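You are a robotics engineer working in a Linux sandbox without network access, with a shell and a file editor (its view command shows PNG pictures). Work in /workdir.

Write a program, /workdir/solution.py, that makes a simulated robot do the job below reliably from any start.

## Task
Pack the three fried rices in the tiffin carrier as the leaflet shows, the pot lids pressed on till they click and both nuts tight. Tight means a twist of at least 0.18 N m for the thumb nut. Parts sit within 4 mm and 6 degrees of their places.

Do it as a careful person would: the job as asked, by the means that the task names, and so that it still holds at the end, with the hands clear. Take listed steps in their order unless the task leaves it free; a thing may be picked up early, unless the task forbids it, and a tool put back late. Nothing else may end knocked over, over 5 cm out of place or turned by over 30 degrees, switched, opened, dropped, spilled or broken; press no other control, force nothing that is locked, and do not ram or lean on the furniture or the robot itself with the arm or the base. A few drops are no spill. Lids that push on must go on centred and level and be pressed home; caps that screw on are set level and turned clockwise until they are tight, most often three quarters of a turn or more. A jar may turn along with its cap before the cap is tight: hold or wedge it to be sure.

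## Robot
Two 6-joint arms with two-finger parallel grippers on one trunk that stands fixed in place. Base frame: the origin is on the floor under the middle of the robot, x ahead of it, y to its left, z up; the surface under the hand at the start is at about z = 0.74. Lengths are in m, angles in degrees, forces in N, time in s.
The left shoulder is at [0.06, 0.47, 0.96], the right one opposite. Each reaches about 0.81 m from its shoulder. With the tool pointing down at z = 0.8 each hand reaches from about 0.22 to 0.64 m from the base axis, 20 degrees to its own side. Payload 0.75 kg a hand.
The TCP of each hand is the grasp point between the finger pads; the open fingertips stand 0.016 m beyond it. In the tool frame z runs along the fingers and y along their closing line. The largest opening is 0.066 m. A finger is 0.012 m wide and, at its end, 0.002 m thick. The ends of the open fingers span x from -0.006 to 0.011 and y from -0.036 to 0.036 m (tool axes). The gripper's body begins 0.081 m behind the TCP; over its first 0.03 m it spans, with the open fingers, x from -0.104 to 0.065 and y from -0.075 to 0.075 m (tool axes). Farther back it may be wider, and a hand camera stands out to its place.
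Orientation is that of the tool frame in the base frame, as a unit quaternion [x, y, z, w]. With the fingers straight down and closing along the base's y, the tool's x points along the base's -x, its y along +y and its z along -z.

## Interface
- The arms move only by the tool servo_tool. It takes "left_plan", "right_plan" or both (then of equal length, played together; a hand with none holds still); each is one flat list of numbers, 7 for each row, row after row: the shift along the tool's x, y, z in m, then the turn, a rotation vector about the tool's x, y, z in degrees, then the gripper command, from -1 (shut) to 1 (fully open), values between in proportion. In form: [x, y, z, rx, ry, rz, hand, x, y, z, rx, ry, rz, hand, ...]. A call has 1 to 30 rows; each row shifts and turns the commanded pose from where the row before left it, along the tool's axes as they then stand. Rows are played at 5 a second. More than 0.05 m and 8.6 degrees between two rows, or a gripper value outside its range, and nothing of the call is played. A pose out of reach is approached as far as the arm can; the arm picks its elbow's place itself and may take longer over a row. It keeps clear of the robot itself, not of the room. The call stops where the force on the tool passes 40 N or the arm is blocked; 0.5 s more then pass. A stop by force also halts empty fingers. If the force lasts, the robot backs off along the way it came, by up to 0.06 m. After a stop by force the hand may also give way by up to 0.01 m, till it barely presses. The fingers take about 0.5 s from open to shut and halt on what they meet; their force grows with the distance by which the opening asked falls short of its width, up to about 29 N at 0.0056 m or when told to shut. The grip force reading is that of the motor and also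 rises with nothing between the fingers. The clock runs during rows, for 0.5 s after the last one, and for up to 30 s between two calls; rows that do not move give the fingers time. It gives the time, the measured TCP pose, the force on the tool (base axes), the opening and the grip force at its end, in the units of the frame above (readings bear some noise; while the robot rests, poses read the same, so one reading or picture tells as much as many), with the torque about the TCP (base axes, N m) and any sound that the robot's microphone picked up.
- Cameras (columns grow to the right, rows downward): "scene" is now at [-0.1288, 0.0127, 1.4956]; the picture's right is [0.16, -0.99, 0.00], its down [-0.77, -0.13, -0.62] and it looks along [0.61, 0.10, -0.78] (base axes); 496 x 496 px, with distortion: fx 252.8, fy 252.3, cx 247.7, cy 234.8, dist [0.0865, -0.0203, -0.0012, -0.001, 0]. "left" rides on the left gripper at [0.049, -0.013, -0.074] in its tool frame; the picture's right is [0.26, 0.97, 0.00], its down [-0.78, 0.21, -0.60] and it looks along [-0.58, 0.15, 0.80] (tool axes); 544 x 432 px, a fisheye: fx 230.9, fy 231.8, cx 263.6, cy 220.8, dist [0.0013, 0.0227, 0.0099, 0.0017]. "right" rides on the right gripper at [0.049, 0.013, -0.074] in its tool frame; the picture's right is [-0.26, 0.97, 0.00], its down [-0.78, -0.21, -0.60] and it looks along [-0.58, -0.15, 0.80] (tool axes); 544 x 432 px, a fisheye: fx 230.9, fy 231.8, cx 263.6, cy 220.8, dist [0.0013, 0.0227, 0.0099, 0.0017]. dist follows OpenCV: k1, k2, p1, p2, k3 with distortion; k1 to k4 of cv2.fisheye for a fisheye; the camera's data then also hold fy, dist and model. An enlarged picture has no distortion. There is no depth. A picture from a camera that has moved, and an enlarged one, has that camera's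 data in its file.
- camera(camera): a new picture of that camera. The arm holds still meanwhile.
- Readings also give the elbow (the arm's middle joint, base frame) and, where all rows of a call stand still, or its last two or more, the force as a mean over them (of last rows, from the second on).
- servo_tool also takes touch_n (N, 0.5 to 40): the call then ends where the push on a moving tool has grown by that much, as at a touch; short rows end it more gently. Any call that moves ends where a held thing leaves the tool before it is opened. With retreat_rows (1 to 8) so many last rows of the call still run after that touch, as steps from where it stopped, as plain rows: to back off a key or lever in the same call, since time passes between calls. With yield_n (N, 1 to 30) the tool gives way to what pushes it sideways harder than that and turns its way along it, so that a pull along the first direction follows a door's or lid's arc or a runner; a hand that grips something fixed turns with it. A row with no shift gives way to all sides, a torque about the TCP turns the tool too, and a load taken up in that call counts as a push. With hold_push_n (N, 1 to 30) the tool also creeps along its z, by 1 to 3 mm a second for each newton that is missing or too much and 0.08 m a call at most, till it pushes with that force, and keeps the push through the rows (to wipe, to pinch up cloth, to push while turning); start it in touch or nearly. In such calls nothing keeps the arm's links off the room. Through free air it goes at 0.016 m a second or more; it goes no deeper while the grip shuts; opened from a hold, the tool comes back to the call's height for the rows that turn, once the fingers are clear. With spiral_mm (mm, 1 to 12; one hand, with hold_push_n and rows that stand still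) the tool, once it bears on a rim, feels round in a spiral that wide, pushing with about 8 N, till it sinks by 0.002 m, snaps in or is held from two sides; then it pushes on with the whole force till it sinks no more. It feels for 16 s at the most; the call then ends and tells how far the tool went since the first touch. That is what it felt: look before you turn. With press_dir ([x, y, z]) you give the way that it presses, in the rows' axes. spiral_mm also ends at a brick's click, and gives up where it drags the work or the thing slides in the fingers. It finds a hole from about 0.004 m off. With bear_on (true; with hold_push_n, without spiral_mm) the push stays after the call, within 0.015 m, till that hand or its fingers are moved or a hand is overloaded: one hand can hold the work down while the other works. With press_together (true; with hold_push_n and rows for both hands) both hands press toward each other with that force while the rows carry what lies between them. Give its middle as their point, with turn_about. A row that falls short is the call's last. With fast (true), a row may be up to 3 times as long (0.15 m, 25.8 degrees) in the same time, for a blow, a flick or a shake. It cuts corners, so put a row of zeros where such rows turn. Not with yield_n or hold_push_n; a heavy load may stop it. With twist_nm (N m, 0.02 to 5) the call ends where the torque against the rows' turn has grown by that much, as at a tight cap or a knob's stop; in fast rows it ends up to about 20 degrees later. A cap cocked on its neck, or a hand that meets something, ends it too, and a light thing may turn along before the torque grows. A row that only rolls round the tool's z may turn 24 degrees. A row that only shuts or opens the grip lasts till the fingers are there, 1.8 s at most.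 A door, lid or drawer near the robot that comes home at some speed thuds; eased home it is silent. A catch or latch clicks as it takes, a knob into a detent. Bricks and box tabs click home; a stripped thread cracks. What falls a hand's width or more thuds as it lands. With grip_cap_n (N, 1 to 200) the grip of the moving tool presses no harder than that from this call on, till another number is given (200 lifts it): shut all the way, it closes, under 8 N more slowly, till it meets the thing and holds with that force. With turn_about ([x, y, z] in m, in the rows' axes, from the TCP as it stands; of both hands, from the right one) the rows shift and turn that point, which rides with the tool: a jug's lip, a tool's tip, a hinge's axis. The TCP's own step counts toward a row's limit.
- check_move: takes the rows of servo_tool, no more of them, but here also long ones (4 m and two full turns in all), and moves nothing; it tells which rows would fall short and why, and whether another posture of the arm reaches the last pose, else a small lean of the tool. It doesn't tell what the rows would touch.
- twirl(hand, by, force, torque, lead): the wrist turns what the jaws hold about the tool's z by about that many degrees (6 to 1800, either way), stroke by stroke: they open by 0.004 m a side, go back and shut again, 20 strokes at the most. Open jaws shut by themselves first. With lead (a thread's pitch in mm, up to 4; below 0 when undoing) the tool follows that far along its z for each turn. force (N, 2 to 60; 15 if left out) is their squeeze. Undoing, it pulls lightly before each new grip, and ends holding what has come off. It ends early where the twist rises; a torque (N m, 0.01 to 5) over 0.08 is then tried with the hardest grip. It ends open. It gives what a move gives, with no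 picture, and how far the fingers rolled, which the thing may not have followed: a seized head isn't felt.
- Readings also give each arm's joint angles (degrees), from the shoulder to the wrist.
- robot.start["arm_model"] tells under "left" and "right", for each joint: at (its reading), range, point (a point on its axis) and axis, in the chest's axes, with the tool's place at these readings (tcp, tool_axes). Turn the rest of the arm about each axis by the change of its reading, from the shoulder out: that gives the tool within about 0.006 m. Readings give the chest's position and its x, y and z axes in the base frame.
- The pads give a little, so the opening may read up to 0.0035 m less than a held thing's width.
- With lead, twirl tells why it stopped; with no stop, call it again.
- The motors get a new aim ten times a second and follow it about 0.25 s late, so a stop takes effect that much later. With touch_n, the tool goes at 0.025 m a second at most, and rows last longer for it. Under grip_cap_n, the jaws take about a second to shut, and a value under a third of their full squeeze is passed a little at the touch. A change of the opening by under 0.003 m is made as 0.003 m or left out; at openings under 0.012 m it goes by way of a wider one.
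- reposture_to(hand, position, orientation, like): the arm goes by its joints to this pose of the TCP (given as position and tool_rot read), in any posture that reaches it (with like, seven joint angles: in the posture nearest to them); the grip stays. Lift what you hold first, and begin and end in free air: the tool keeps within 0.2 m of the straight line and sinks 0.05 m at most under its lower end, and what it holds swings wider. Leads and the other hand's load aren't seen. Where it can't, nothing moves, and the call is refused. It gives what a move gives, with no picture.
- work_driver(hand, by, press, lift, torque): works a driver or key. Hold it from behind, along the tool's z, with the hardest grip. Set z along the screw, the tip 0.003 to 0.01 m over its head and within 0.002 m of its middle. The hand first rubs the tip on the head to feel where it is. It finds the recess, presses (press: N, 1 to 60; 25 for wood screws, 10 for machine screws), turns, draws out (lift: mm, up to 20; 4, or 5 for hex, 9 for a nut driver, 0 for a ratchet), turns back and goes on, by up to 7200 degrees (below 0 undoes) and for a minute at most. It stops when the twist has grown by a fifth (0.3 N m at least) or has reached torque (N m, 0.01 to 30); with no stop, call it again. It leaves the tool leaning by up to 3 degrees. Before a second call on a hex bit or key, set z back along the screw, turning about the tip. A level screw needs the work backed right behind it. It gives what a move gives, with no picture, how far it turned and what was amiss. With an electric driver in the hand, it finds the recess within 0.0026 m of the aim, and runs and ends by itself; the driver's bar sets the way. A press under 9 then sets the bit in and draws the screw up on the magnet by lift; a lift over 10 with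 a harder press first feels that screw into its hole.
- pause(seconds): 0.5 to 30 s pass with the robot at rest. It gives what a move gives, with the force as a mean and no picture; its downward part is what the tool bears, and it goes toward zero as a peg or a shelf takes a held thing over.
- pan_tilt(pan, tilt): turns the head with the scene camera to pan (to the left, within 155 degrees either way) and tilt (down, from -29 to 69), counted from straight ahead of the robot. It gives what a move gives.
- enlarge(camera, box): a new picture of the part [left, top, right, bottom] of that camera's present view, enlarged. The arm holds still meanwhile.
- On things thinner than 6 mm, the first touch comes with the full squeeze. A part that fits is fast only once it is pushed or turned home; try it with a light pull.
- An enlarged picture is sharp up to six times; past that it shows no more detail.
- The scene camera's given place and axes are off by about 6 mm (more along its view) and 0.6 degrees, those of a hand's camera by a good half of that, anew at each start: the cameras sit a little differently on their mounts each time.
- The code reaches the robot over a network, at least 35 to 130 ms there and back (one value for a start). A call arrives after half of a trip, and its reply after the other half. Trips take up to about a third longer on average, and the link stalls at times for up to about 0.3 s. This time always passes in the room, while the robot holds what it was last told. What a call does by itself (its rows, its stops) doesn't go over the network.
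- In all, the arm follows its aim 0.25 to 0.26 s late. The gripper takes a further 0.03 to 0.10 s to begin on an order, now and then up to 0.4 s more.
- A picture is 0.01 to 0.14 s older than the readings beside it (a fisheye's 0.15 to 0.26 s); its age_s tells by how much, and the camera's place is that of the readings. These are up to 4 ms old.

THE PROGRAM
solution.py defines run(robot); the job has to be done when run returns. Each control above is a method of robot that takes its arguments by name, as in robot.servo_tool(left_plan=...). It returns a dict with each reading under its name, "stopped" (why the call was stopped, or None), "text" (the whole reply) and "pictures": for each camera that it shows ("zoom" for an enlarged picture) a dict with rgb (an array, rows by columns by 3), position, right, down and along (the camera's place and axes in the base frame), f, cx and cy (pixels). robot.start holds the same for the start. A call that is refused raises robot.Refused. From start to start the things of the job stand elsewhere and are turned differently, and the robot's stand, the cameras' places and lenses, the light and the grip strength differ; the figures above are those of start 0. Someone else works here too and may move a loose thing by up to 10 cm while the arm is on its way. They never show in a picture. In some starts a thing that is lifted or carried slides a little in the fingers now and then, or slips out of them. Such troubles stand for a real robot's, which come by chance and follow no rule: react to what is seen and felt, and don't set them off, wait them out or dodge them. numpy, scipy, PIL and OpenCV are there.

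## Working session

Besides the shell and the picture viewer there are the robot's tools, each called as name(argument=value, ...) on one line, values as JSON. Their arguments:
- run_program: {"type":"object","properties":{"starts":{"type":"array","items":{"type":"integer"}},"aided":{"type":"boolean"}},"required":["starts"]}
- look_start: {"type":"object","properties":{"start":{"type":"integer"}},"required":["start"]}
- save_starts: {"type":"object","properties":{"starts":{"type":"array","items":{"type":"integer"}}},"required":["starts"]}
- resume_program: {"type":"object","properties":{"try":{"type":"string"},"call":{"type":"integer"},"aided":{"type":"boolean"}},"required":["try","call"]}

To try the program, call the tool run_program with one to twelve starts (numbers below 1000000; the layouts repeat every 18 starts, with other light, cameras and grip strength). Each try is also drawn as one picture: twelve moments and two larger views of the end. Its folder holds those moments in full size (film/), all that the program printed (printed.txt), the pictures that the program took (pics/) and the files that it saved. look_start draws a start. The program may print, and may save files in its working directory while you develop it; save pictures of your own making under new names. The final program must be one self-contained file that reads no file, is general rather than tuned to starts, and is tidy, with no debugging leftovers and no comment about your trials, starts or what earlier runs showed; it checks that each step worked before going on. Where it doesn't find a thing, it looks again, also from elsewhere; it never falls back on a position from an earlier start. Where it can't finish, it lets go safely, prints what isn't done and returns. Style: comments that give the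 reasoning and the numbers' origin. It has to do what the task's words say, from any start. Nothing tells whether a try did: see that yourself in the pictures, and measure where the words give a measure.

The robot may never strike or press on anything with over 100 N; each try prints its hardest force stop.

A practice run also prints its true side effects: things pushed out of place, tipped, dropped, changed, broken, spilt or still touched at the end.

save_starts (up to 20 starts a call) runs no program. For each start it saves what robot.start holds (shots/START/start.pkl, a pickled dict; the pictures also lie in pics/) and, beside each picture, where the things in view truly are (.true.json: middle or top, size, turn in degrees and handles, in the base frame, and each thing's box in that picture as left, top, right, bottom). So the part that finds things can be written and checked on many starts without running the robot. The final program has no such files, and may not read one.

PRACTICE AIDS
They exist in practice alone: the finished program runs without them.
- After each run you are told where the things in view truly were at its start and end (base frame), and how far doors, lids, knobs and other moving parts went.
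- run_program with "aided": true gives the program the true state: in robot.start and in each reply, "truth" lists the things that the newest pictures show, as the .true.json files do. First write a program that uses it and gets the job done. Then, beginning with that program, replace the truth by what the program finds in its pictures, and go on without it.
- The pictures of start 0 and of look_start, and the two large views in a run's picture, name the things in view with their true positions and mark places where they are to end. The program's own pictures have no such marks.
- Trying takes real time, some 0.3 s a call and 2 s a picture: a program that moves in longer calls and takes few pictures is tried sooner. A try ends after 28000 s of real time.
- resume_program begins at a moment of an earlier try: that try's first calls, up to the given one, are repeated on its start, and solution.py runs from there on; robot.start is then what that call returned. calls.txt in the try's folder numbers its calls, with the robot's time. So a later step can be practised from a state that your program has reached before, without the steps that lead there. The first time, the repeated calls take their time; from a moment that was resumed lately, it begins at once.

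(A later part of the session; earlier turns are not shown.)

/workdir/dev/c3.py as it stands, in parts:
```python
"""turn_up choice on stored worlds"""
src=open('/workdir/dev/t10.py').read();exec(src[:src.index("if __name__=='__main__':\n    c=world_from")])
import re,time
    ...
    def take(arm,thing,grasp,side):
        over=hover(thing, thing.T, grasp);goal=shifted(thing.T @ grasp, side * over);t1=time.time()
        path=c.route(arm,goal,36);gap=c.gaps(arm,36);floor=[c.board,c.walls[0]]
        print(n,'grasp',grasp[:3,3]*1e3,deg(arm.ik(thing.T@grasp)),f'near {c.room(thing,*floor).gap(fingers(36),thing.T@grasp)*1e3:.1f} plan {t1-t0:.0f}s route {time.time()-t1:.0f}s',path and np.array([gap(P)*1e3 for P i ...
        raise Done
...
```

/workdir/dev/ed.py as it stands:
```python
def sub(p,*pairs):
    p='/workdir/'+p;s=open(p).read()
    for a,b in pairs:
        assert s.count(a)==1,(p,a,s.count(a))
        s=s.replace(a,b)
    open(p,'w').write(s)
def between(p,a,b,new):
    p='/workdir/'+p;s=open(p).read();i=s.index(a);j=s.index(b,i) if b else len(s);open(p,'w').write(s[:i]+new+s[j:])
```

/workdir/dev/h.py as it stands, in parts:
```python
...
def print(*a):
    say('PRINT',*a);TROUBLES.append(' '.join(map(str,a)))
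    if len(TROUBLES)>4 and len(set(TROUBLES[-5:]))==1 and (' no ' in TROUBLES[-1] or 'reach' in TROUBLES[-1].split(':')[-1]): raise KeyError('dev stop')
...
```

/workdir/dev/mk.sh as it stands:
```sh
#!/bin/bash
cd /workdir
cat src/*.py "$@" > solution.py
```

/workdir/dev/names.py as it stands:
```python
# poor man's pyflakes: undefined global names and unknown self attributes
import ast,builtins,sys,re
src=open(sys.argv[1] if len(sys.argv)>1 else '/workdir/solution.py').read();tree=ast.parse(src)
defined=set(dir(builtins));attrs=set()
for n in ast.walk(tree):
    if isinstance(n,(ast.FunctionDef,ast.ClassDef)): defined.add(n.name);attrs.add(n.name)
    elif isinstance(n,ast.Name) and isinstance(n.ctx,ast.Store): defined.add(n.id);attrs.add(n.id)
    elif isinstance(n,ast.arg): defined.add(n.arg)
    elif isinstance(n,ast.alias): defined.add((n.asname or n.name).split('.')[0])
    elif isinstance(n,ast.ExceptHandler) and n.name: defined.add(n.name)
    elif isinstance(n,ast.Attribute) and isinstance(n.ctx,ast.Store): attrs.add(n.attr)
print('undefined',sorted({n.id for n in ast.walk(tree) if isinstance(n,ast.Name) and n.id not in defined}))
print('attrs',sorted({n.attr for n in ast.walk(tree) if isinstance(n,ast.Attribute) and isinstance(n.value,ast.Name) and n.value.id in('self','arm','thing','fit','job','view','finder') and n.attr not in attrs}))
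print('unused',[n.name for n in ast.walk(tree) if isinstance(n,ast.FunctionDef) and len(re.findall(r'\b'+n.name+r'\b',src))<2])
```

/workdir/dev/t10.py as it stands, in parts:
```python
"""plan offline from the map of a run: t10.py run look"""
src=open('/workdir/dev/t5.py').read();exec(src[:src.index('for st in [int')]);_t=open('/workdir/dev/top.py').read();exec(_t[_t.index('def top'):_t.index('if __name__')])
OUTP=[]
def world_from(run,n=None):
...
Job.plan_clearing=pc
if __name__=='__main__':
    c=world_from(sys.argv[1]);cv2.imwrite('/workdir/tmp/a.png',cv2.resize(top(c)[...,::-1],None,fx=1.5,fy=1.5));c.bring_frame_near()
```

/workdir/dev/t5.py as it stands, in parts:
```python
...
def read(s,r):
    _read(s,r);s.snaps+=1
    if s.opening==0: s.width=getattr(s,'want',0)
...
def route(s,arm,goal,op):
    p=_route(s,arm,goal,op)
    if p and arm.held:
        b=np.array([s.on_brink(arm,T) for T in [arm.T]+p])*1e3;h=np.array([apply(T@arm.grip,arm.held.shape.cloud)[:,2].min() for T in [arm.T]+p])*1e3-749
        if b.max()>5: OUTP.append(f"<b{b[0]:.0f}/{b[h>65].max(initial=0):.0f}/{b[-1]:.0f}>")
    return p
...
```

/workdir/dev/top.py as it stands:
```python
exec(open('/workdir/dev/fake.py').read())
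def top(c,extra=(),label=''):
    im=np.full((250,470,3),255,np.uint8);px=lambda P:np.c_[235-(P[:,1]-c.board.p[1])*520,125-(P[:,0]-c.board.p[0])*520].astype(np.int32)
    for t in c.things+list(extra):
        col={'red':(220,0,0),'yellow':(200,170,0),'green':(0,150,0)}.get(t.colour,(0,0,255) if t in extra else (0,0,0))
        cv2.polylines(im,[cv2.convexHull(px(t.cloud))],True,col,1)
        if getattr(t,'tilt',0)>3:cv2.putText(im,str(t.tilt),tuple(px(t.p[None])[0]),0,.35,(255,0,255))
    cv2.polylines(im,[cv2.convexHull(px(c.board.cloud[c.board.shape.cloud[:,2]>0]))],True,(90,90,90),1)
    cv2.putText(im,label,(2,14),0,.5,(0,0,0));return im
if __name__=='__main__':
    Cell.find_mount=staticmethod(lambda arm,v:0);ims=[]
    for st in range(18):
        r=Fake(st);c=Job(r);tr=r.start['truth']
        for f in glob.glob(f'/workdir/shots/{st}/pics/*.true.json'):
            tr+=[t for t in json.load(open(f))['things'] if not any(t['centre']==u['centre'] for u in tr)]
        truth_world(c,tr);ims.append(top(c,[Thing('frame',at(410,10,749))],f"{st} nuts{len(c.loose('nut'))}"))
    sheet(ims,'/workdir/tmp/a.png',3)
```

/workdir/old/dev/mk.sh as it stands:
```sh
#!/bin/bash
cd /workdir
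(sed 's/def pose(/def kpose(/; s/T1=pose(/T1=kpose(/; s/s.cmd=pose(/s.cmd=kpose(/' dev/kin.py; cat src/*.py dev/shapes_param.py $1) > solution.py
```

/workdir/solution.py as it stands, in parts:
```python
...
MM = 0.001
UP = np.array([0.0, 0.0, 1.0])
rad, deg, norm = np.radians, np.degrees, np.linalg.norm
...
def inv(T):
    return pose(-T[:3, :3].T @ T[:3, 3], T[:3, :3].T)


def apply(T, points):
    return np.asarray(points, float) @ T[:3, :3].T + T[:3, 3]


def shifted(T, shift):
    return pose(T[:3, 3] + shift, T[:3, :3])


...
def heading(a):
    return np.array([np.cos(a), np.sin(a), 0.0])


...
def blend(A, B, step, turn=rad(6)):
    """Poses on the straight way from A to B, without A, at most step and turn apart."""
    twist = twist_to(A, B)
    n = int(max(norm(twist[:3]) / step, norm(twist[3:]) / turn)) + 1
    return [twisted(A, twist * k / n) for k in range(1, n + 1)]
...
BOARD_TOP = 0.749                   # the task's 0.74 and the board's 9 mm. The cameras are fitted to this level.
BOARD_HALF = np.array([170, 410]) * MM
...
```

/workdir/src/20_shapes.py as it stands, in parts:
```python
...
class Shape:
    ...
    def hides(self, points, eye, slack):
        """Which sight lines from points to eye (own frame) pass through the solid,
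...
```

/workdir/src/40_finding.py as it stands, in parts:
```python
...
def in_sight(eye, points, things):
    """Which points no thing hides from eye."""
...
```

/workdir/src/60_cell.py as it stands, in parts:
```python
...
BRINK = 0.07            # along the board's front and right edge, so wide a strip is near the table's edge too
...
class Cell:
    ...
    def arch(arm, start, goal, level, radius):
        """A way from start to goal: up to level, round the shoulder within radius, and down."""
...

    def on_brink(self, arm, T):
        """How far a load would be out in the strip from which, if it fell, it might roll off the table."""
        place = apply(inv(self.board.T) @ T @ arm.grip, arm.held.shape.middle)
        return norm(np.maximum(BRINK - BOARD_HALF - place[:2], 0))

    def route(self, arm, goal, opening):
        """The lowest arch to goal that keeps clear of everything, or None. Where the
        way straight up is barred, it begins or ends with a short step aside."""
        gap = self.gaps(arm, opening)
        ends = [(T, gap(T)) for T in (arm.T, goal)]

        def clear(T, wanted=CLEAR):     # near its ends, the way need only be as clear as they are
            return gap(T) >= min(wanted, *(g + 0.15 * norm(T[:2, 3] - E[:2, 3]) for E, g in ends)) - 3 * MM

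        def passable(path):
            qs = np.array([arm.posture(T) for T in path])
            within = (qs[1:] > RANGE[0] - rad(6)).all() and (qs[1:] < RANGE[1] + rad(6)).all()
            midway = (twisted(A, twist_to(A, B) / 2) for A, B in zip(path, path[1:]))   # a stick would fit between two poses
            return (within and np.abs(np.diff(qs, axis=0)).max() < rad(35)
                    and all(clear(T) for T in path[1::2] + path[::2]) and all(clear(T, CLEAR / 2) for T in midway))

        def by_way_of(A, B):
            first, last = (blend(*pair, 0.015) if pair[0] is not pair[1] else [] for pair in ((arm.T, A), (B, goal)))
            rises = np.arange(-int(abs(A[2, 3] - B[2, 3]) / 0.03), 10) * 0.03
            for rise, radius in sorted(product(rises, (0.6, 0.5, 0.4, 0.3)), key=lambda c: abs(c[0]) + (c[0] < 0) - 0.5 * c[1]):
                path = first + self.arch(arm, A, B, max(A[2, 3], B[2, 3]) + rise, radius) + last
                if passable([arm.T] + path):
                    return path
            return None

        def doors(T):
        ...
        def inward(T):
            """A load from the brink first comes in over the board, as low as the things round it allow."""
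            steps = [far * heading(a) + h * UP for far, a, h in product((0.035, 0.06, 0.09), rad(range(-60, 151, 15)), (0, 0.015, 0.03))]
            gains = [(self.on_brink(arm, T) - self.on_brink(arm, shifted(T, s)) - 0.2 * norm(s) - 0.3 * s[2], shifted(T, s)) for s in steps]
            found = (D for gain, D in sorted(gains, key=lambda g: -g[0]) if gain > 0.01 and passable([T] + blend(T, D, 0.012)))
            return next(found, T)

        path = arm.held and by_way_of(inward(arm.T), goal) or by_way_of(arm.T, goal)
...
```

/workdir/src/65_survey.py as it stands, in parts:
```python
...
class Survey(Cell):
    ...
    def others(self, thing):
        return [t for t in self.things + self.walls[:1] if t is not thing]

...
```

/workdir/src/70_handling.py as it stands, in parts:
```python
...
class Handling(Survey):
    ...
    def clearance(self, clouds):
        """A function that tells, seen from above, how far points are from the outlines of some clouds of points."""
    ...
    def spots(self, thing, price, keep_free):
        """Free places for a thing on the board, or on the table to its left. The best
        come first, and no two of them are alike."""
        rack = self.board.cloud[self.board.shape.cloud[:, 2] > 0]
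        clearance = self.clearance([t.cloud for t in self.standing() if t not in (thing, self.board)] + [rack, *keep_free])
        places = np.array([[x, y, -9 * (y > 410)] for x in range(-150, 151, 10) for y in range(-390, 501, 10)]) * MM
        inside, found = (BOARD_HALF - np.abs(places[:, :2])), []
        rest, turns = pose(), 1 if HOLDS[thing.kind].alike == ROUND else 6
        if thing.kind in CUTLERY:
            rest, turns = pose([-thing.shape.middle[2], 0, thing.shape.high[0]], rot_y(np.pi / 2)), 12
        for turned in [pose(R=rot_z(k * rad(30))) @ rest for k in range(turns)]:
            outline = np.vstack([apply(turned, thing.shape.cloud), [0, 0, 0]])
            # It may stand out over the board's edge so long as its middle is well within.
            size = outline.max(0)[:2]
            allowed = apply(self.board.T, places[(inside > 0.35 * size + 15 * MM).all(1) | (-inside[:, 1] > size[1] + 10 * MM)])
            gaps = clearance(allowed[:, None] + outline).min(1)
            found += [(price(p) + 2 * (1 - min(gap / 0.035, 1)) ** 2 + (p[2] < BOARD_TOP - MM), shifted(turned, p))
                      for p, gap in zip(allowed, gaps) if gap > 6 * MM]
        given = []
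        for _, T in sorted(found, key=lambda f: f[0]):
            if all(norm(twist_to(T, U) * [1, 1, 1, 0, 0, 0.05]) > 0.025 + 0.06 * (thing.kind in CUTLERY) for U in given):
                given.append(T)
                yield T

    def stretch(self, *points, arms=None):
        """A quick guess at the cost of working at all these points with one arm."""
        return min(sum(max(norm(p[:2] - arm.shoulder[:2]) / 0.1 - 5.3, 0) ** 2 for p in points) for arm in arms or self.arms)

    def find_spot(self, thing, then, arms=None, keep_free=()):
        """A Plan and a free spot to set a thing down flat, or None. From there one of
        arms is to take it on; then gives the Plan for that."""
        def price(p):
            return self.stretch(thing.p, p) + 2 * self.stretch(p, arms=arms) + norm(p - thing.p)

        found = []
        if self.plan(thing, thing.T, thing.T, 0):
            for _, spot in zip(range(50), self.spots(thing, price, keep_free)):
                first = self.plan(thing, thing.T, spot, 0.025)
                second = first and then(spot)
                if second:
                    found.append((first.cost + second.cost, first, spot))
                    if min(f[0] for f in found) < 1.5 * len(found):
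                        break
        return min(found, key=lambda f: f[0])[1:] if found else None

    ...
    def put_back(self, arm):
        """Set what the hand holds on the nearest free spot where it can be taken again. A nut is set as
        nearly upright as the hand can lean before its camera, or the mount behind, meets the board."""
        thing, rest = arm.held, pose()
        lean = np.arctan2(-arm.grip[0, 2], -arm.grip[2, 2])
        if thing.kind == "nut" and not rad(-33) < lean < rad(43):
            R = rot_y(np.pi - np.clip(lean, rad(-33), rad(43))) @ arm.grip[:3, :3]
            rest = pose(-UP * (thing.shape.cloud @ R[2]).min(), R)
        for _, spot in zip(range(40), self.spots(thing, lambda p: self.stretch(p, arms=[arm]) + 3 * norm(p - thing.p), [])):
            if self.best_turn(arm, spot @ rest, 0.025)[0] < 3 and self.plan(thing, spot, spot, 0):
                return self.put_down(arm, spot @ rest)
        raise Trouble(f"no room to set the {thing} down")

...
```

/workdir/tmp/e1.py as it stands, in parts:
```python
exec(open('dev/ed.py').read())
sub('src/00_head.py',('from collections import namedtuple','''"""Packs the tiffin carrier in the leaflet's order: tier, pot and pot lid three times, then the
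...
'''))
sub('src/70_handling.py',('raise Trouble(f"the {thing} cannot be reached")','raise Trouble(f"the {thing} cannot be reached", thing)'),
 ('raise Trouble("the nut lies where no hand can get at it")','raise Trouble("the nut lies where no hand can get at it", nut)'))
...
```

```bash
cd /workdir && cat > /tmp/e7.py <<'EOF'
exec(open('dev/ed.py').read())
sub('src/60_cell.py',
('''    def on_brink(self, arm, T):
        """How far a load would be out in the strip from which, if it fell, it might roll off the table."""
        place = apply(inv(self.board.T) @ T @ arm.grip, arm.held.shape.middle)
        return norm(np.maximum(BRINK - BOARD_HALF - place[:2], 0))
''','''    def on_brink(self, points):
        """How far points lie out in the strip from which a thing that falls might roll off the table."""
        return norm(np.maximum(BRINK - BOARD_HALF - apply(inv(self.board.T), points)[..., :2], 0), axis=-1)
'''),
('''        """The lowest arch to goal that keeps clear of everything, or None. Where the
        way straight up is barred, it begins or ends with a short step aside."""
''','''        """The lowest arch to goal that keeps clear of everything, and a load over the table if it can,
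        or None. Where the way straight up is barred, it begins or ends with a short step aside."""
'''),
('''        def by_way_of(A, B):
            first, last = (blend(*pair, 0.015) if pair[0] is not pair[1] else [] for pair in ((arm.T, A), (B, goal)))
            rises = np.arange(-int(abs(A[2, 3] - B[2, 3]) / 0.03), 10) * 0.03
            for rise, radius in sorted(product(rises, (0.6, 0.5, 0.4, 0.3)), key=lambda c: abs(c[0]) + (c[0] < 0) - 0.5 * c[1]):
                path = first + self.arch(arm, A, B, max(A[2, 3], B[2, 3]) + rise, radius) + last
                if passable([arm.T] + path):
                    return path
            return None
''','''        def brink(poses):
            return self.on_brink([apply(T @ arm.grip, arm.held.shape.middle) for T in poses])

        def by_way_of(A, B):
            first, last = (blend(*pair, 0.015) if pair[0] is not pair[1] else [] for pair in ((arm.T, A), (B, goal)))
            rises = np.arange(-int(abs(A[2, 3] - B[2, 3]) / 0.03), 10) * 0.03

            @lru_cache(None)
            def way(rise, radius):
                return first + self.arch(arm, A, B, max(A[2, 3], B[2, 3]) + rise, radius) + last

            def cost(rise, radius):
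                risk = (brink(way(rise, radius)) ** 2).sum() if arm.held else 0
                return abs(rise) + (rise < 0) - 0.5 * radius + 2 * risk

            arches = sorted(product(rises, (0.6, 0.5, 0.4, 0.3)), key=lambda c: cost(*c))
            return next((way(*c) for c in arches if passable([arm.T] + way(*c))), None)
'''),
('''            steps = [far * heading(a) + h * UP for far, a, h in product((0.035, 0.06, 0.09), rad(range(-60, 151, 15)), (0, 0.015, 0.03))]
            gains = [(self.on_brink(arm, T) - self.on_brink(arm, shifted(T, s)) - 0.2 * norm(s) - 0.3 * s[2], shifted(T, s)) for s in steps]
            found = (D for gain, D in sorted(gains, key=lambda g: -g[0]) if gain > 0.01 and passable([T] + blend(T, D, 0.012)))
            return next(found, T)
''','''            choices = product((0.035, 0.06, 0.09), rad(range(-60, 151, 15)), (0, 0.015, 0.03))
            steps = np.array([far * heading(bearing) + rise * UP for far, bearing, rise in choices])
            places = [shifted(T, step) for step in steps]
            gains = brink([T]) - brink(places) - 0.2 * norm(steps, axis=1) - 0.3 * steps[:, 2]
            return next((places[k] for k in np.argsort(-gains) if gains[k] > 0.01 and passable([T] + blend(T, places[k], 0.012))), T)
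'''))
sub('src/70_handling.py',
('''            gaps = clearance(allowed[:, None] + outline).min(1)
            found += [(price(p) + 2 * (1 - min(gap / 0.035, 1)) ** 2 + (p[2] < BOARD_TOP - MM), shifted(turned, p))
                      for p, gap in zip(allowed, gaps) if gap > 6 * MM]
''','''            gaps = clearance(allowed[:, None] + outline).min(1)
            flaws = 2 * (1 - (gaps / 0.035).clip(max=1)) ** 2 + (allowed[:, 2] < BOARD_TOP - MM) + (self.on_brink(allowed) / 0.04) ** 2
            found += [(price(p) + flaw, shifted(turned, p)) for p, gap, flaw in zip(allowed, gaps, flaws) if gap > 6 * MM]
'''))
s=open('dev/t5.py').read()
s=s.replace("b=np.array([s.on_brink(arm,T) for T in [arm.T]+p])*1e3","b=s.on_brink([apply(T@arm.grip,arm.held.shape.middle) for T in [arm.T]+p])*1e3").replace("if b.max()>5:","if b.max()>25:").replace("/{b[-1]:.0f}>","/{b[-1]:.0f} h{h.max():.0f}>")
open('dev/t5.py','w').write(s)
EOF
python /tmp/e7.py; bash dev/mk.sh; python dev/names.py; awk 'length>140' solution.py
(timeout 1500 python dev/t5.py 11 1 5 0 3 4 6 7 8 > /tmp/t5a.txt 2>&1 &) ; (timeout 1500 python dev/t5.py 9 2 16 10 12 13 14 15 17 > /tmp/t5b.txt 2>&1 &); sleep 330; cat /tmp/t5a.txt /tmp/t5b.txt
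```

```text
undefined []
attrs []
unused ['__repr__']
11 179s t797 lidR0 <b0/0/30 h30> capL10 capL0 <b64/0/0 h30> S[410.  10.] fraL10 tieL10 potL0 capL28 <b60/60/0 h212> tieR10 potL20 <b85/0/0 h39> potL10 capL28 <b0/53/0 h228> tieL10 potL10 capL10 lidR20 <b30/0/0 h220> hanR28 nutR60 <b74/0/0 h153> nutR0 <b0/0/50 h30> nutL45 <b50/50/0 h240> nutL0 nutR48 <b106/0/0 h38> nutR0 stiR45 stiR35 padR45
1 87s t689 S[410.   0.] fraR28 tieL10 potL28 capR10 tieR10 potL45 <b85/0/0 h28> potL28 capL35 <b25/64/0 h228> tieL10 potL10 capL10 <b25/0/0 h214> lidR10 hanR17 nutR35 <b73/20/20 h90> nutL0 <b20/32/0 h233> nutR0 <b62/4/0 h203> stiR35 stiR35 padR28
9 135s t734 capL0 capL0 <b37/2/0 h120> S[410.  30.] fraL28 tieL0 potL0 capL10 <b77/0/0 h57> capL0 tieR10 potL0 capL0 tieL0 potL20 capL10 lidR20 hanR28 nutR12 <b118/0/0 h37> nutR20 <b0/0/50 h30> nutL35 <b50/53/0 h240> nutL0 nutR0 <b58/0/0 h203> stiR45 stiR35 padR45
2 100s t699 potL0 capR10 S[410.  10.] fraL10 tieL10 potL28 capL0 <b60/60/0 h122> tieR10 potL28 <b48/6/0 h226> capL35 tieL0 potL10 capR20 lidR20 hanR20 nutR35 <b19/76/30 h90> nutL0 <b30/30/0 h203> nutR54 <b77/0/3 h32> nutR0 stiR45 stiR35 padR35
```

```bash
cd /workdir && pkill -f dev/t5.py; cat /tmp/t5a.txt /tmp/t5b.txt | cut -c1-330 | tail -n +3; cat > /tmp/e8.py <<'EOF'
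exec(open('dev/ed.py').read())
sub('src/70_handling.py',
('''            flaws = 2 * (1 - (gaps / 0.035).clip(max=1)) ** 2 + (allowed[:, 2] < BOARD_TOP - MM) + (self.on_brink(allowed) / 0.04) ** 2
            found += [(price(p) + flaw, shifted(turned, p)) for p, gap, flaw in zip(allowed, gaps, flaws) if gap > 6 * MM]
''','''            found += [(price(p) + 2 * (1 - min(gap / 0.035, 1)) ** 2 + (p[2] < BOARD_TOP - MM), shifted(turned, p))
                      for p, gap in zip(allowed, gaps) if gap > 6 * MM]
'''),
('''found.append((first.cost + second.cost, first, spot))''','''found.append((first.cost + second.cost + (self.on_brink(spot[:3, 3]) / 0.04) ** 2, first, spot))'''),
('''        for _, spot in zip(range(40), self.spots(thing, lambda p: self.stretch(p, arms=[arm]) + 3 * norm(p - thing.p), [])):
''','''
        def price(p):
            return self.stretch(p, arms=[arm]) + 3 * norm(p - thing.p) + (self.on_brink(p) / 0.04) ** 2

        for _, spot in zip(range(40), self.spots(thing, price, [])):
'''))
EOF
python /tmp/e8.py; bash dev/mk.sh; python dev/names.py; awk 'length>140' solution.py
(timeout 1500 python dev/t5.py 11 1 5 0 3 4 6 7 8 > /tmp/t5a.txt 2>&1 &) ; (timeout 1500 python dev/t5.py 9 2 16 10 12 13 14 15 17 > /tmp/t5b.txt 2>&1 &); sleep 300; cat /tmp/t5a.txt /tmp/t5b.txt
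```

```text
5 96s t624 capL0 capL10 <b25/0/0 h150> S[390.  20.] fraL10 tieL10 potL10 capL0 <b69/69/0 h122> tieR10 potL28 capL0 tieL0 potL20 capL10 lidR20 hanR20 nutR35 <b48/53/50 h240> nutL0 <b50/5/0 h203> stiR35 stiR35 padR35
9 135s t734 capL0 capL0 <b37/2/0 h120> S[410.  30.] fraL28 tieL0 potL0 capL10 <b77/0/0 h57> capL0 tieR10 potL0 capL0 tieL0 potL20 capL10 lidR20 hanR28 nutR12 <b118/0/0 h37> nutR20 <b0/0/50 h30> nutL35 <b50/53/0 h240> nutL0 nutR0 <b58/0/0 h203> stiR45 stiR35 padR45
2 100s t699 potL0 capR10 S[410.  10.] fraL10 tieL10 potL28 capL0 <b60/60/0 h122> tieR10 potL28 <b48/6/0 h226> capL35 tieL0 potL10 capR20 lidR20 hanR20 nutR35 <b19/76/30 h90> nutL0 <b30/30/0 h203> nutR54 <b77/0/3 h32> nutR0 stiR45 stiR35 padR35
16 99s t709 capL10 capL0 S[390.  20.] fraL10 tieL0 potL0 capL0 tieR10 potL0 capL0 tieL0 potL10 capL20 <b75/0/0 h28> capL10 lidR20 hanR20 nutR35 <b63/53/50 h240> nutL0 <b50/5/0 h203> nutR12 <b96/0/0 h38> nutR0 stiR35 stiR35 padR28
undefined []
attrs []
unused ['__repr__']
11 129s t779 lidR0 <b0/0/30 h30> capL10 capL0 <b64/0/10 h30> S[410.  10.] fraL10 tieL10 potL0 capL28 <b60/60/0 h212> tieR10 potL20 <b85/0/0 h39> potL10 capL28 <b0/53/0 h228> tieL10 potL10 capL10 lidR20 <b30/0/0 h220> hanR28 nutR60 <b74/0/0 h153> nutR45 <b0/50/50 h240> nutL0 <b50/50/0 h203> nutR48 <b106/0/0 h38> nutR0 stiR45 stiR35 padR45
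1 108s t690 S[410.   0.] fraR28 tieL10 potL28 capR10 tieR10 potL45 <b85/0/10 h28> potL28 capL35 <b25/64/0 h228> tieL10 potL10 capL10 lidR10 hanR17 nutR0 <b73/30/30 h150> nutL0 <b30/30/0 h233> nutR0 <b62/4/0 h203> stiR35 stiR35 padR28
9 127s t724 capL10 capL0 <b37/0/0 h60> S[410.  30.] fraL28 tieL0 potL0 capL0 tieR10 potL0 capL10 <b77/0/10 h27> capL0 tieL0 potL20 capL10 lidR20 hanR28 nutR12 <b118/0/0 h37> nutR0 <b0/0/50 h30> nutL35 <b50/52/0 h240> nutL0 nutR0 <b58/0/0 h203> stiR45 stiR35 padR45
2 122s t700 potL0 capR0 S[410.  10.] fraL10 tieL10 potL28 capL0 <b60/60/0 h122> tieR10 potL28 <b48/6/0 h226> capL35 tieL0 potL10 capR20 lidR20 hanR20 nutR28 <b19/50/50 h210> nutL0 <b50/50/0 h203> nutR54 <b77/0/3 h32> nutR0 stiR45 stiR35 padR35
```

```bash
cd /workdir && sed -i "s|f'near {c.room|f'shown {in_sight(apply(shifted(thing.T@grasp,side*(over-.008)),arm.mount[:3,3]),thing.cloud+3*MM*UP,c.others(thing)).mean():.2f} near {c.room|" dev/c3.py && python dev/c3.py | cut -c1-150; sleep 420; cat /tmp/t5a.txt /tmp/t5b.txt | cut -c1-340
```

```text
122 grasp [-11. -10.  14.] [  4.  67.  43.  39.  75. 165.] shown 0.95 near 7.4 plan 24s route 3s [ 9. 12. 13. 20. 20. 20. 20. 20. 20. 20. 20. 20. 20. 
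 20. 20. 20. 19. 14.  7.  5.  5.]
126 grasp [-7. -9. 20.] [  4.  67.  43.  41.  73. -16.] shown 0.78 near 15.9 plan 31s route 1s [20. 20. 20. 20. 20. 20. 20. 20. 20. 20. 20. 20. 20. 20
128 grasp [-7. -9. 20.] [  4.  67.  44.  41.  72. -17.] shown 0.88 near 15.8 plan 39s route 1s [20. 20. 20. 20. 20. 20. 20. 20. 20. 20. 20. 20. 20. 20
130 grasp [-12.  -9.  14.] [  4.  67.  43.  39.  74. 168.] shown 1.00 near 11.8 plan 39s route 34s None
Still running in the background as job /tmp/bash_jobs.1000/5a9b00ed41f0 (pid 32390).
```

```bash
cd /workdir && cat > dev/c4.py <<'EOF'
src=open('/workdir/dev/t10.py').read();exec(src[:src.index("if __name__=='__main__':\n    c=world_from")])
np.set_printoptions(precision=0,suppress=True,linewidth=170)
c=world_from('019_185',122);nut=[t for t in c.things if t.kind=='nut' and t.p[2]<.8][0]
print(nut.middle*1e3,c.board.p*1e3)
for eye in [(572,-364,835),(570,-363,824),(584,-362,849),(584,-362,839)]:
    print(eye,[round(in_sight(np.array(eye)*MM,nut.cloud+h*MM*UP,c.others(nut)).mean(),2) for h in (3,)],(~c.board.shape.hides(apply(inv(c.board.T),nut.cloud),apply(inv(c.board.T),np.array(eye)*MM),-2*MM)).mean())
print(len(nut.cloud))
EOF
python dev/c4.py; cat /tmp/t5a.txt /tmp/t5b.txt | cut -c1-340
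```

```text
[ 631. -301.  751.] [456.  32. 749.]
(572, -364, 835) [np.float64(0.0)] 0.0
(570, -363, 824) [np.float64(0.0)] 0.0
(584, -362, 849) [np.float64(0.55)] 0.45
(584, -362, 839) [np.float64(0.3)] 0.3
40
11 129s t779 lidR0 <b0/0/30 h30> capL10 capL0 <b64/0/10 h30> S[410.  10.] fraL10 tieL10 potL0 capL28 <b60/60/0 h212> tieR10 potL20 <b85/0/0 h39> potL10 capL28 <b0/53/0 h228> tieL10 potL10 capL10 lidR20 <b30/0/0 h220> hanR28 nutR60 <b74/0/0 h153> nutR45 <b0/50/50 h240> nutL0 <b50/50/0 h203> nutR48 <b106/0/0 h38> nutR0 stiR45 stiR35 padR45
1 108s t690 S[410.   0.] fraR28 tieL10 potL28 capR10 tieR10 potL45 <b85/0/10 h28> potL28 capL35 <b25/64/0 h228> tieL10 potL10 capL10 lidR10 hanR17 nutR0 <b73/30/30 h150> nutL0 <b30/30/0 h233> nutR0 <b62/4/0 h203> stiR35 stiR35 padR28
5 139s t644 capL0 <b2/0/40 h60> capR0 <b25/0/30 h60> S[390.  20.] fraL10 tieL10 potL10 capL0 <b69/69/0 h122> tieR10 potL28 capL0 <b40/0/0 h228> tieL0 potL20 capR20 <b30/0/0 h214> lidR20 hanR20 nutR35 <b48/53/50 h240> nutL0 <b50/5/0 h203> stiR35 stiR35 padR35
0 232s t747 lidR0 <b0/0/30 h30> capL0 capL10 S[410.  10.] fraL10 tieL10 potL10 capL0 <b25/25/0 h212> tieR10 potL10 capL28 <b0/51/0 h228> tieL10 potL10 capL10 lidR20 <b30/0/0 h220> hanR28 nutR45 <b25/159/50 h186> nutL0 <b50/50/0 h203> nutR45 <b76/0/0 h55> nutR0 stiR45 stiR35 padR45
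3 185s t668 S[390.  20.] fraL10 tieL0 potL0 capL0 tieR10 potL0 capL10 tieL0 <b40/0/0 h222> potL20 capL28 lidR20 hanR20 nutR20 <b41/41/20 h120> nutL0 nutR48 <b50/50/0 h175> nutR20 nutR0 stiR35 stiR35 padR28
9 127s t724 capL10 capL0 <b37/0/0 h60> S[410.  30.] fraL28 tieL0 potL0 capL0 tieR10 potL0 capL10 <b77/0/10 h27> capL0 tieL0 potL20 capL10 lidR20 hanR28 nutR12 <b118/0/0 h37> nutR0 <b0/0/50 h30> nutL35 <b50/52/0 h240> nutL0 nutR0 <b58/0/0 h203> stiR45 stiR35 padR45
2 122s t700 potL0 capR0 S[410.  10.] fraL10 tieL10 potL28 capL0 <b60/60/0 h122> tieR10 potL28 <b48/6/0 h226> capL35 tieL0 potL10 capR20 lidR20 hanR20 nutR28 <b19/50/50 h210> nutL0 <b50/50/0 h203> nutR54 <b77/0/3 h32> nutR0 stiR45 stiR35 padR35
16 235s t719 capR0 capL0 S[390.  20.] fraL10 tieL0 potL0 capL0 tieR10 potL0 capL20 <b76/0/40 h27> capL0 <b40/5/0 h228> tieL0 potL10 capR20 lidR20 hanR20 nutR35 <b63/53/50 h240> nutL0 <b50/5/0 h203> nutR12 <b96/0/0 h38> nutR0 stiR35 stiR35 padR28
10 136s t681 capL0 capR0 <b25/30/30 h90> nutL10 <b79/50/50 h85> S[390.  20.] fraL10 tieL0 <b0/28/0 h222> potL0 capL35 tieR10 potL0 <b50/0/0 h226> capL0 tieL0 potL10 capR20 <b30/0/0 h214> lidR20 hanR20 nutL0 <b50/0/0 h203> nutR0 <b30/0/0 h203> stiR35 stiR35 padR28
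12 229s t705 S[410.  10.] fraL28 tieL10 potL0 capL28 <b54/2/0 h212> tieR10 potL10 capL45 <b74/0/10 h60> capL10 tieL0 potL10 capL20 <b46/0/0 h214> lidR20 hanR31 nutR72 <b66/6/0 h178> nutR0 <b0/40/40 h120> nutL0 <b40/40/0 h233> nutR20 <b69/0/50 h30> nutR0 <b50/0/0 h203> stiR45 stiR35 padR35
```

```bash
cd /workdir && tail -qn2 /tmp/t5a.txt /tmp/t5b.txt | cut -c1-340; pkill -f dev/t5.py; bash dev/mk.sh; python dev/names.py; cp solution.py old/pure_021.py; diff old/pure_020.py solution.py
```

```text
0 232s t747 lidR0 <b0/0/30 h30> capL0 capL10 S[410.  10.] fraL10 tieL10 potL10 capL0 <b25/25/0 h212> tieR10 potL10 capL28 <b0/51/0 h228> tieL10 potL10 capL10 lidR20 <b30/0/0 h220> hanR28 nutR45 <b25/159/50 h186> nutL0 <b50/50/0 h203> nutR45 <b76/0/0 h55> nutR0 stiR45 stiR35 padR45
3 185s t668 S[390.  20.] fraL10 tieL0 potL0 capL0 tieR10 potL0 capL10 tieL0 <b40/0/0 h222> potL20 capL28 lidR20 hanR20 nutR20 <b41/41/20 h120> nutL0 nutR48 <b50/50/0 h175> nutR20 nutR0 stiR35 stiR35 padR28
10 136s t681 capL0 capR0 <b25/30/30 h90> nutL10 <b79/50/50 h85> S[390.  20.] fraL10 tieL0 <b0/28/0 h222> potL0 capL35 tieR10 potL0 <b50/0/0 h226> capL0 tieL0 potL10 capR20 <b30/0/0 h214> lidR20 hanR20 nutL0 <b50/0/0 h203> nutR0 <b30/0/0 h203> stiR35 stiR35 padR28
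12 229s t705 S[410.  10.] fraL28 tieL10 potL0 capL28 <b54/2/0 h212> tieR10 potL10 capL45 <b74/0/10 h60> capL10 tieL0 potL10 capL20 <b46/0/0 h214> lidR20 hanR31 nutR72 <b66/6/0 h178> nutR0 <b0/40/40 h120> nutL0 <b40/40/0 h233> nutR20 <b69/0/50 h30> nutR0 <b50/0/0 h203> stiR45 stiR35 padR35
undefined []
attrs []
unused ['__repr__']
1140a1141
> BRINK = 0.07            # along the board's front and right edge, so wide a strip is near the table's edge too
1380a1382,1385
>     def on_brink(self, points):
>         """How far points lie out in the strip from which a thing that falls might roll off the table."""
>         return norm(np.maximum(BRINK - BOARD_HALF - apply(inv(self.board.T), points)[..., :2], 0), axis=-1)
> 
1382,1383c1387,1388
<         """The lowest arch to goal that keeps clear of everything, or None. Where the
<         way straight up is barred, it begins or ends with a short step aside."""
---
>         """The lowest arch to goal that keeps clear of everything, and a load over the table if it can,
>         or None. Where the way straight up is barred, it begins or ends with a short step aside."""
1396a1402,1404
>         def brink(poses):
>             return self.on_brink([apply(T @ arm.grip, arm.held.shape.middle) for T in poses])
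> 
1400,1404c1408,1418
<             for rise, radius in sorted(product(rises, (0.6, 0.5, 0.4, 0.3)), key=lambda c: abs(c[0]) + (c[0] < 0) - 0.5 * c[1]):
<                 path = first + self.arch(arm, A, B, max(A[2, 3], B[2, 3]) + rise, radius) + last
<                 if passable([arm.T] + path):
<                     return path
<             return None
---
> 
>             @lru_cache(None)
>             def way(rise, radius):
>                 return first + self.arch(arm, A, B, max(A[2, 3], B[2, 3]) + rise, radius) + last
> 
>             def cost(rise, radius):
>                 risk = (brink(way(rise, radius)) ** 2).sum() if arm.held else 0
>                 return abs(rise) + (rise < 0) - 0.5 * radius + 2 * risk
> 
>             arches = sorted(product(rises, (0.6, 0.5, 0.4, 0.3)), key=lambda c: cost(*c))
>             return next((way(*c) for c in arches if passable([arm.T] + way(*c))), None)
1411c1425,1433
<         path = by_way_of(arm.T, goal)
---
>         def inward(T):
>             """A load from the brink first comes in over the board, as low as the things round it allow."""
>             choices = product((0.035, 0.06, 0.09), rad(range(-60, 151, 15)), (0, 0.015, 0.03))
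>             steps = np.array([far * heading(bearing) + rise * UP for far, bearing, rise in choices])
>             places = [shifted(T, step) for step in steps]
>             gains = brink([T]) - brink(places) - 0.2 * norm(steps, axis=1) - 0.3 * steps[:, 2]
>             return next((places[k] for k in np.argsort(-gains) if gains[k] > 0.01 and passable([T] + blend(T, places[k], 0.012))), T)
> 
>         path = arm.held and by_way_of(inward(arm.T), goal) or by_way_of(arm.T, goal)
1695c1717
<             raise Trouble(f"the {thing} is not between the fingers")
---
>             raise Trouble(f"the {thing} is not between the fingers", thing)
1857c1879
<                     found.append((first.cost + second.cost, first, spot))
---
>                     found.append((first.cost + second.cost + (self.on_brink(spot[:3, 3]) / 0.04) ** 2, first, spot))
1874c1896,1900
<         for _, spot in zip(range(40), self.spots(thing, lambda p: self.stretch(p, arms=[arm]) + 3 * norm(p - thing.p), [])):
---
> 
>         def price(p):
>             return self.stretch(p, arms=[arm]) + 3 * norm(p - thing.p) + (self.on_brink(p) / 0.04) ** 2
> 
>         for _, spot in zip(range(40), self.spots(thing, price, [])):
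1898c1924,1925
<                 cost += graze + 3 * (1 - gap / CLEAR) ** 2 if gap > 2 * MM else np.inf
---
>                 shown = in_sight(apply(way[1], arm.mount[:3, 3]), nut.cloud + 3 * MM * UP, self.others(nut)).mean()
>                 cost += graze + 3 * (1 - gap / CLEAR) ** 2 + 8 * (1 - shown) ** 2 if gap > 2 * MM else np.inf
2296a2324
>             """Two points beside the wrist's axis have to be met, so that the hand is turned back too."""
2298c2326
<             arm.settle(self.over_rod(seat), 1.0 * MM, [TIPS * UP])
---
>             arm.settle(self.over_rod(seat), 1.1 * MM, [TIPS * UP + [0, k * 10 * MM, 0] for k in BOTH])
```

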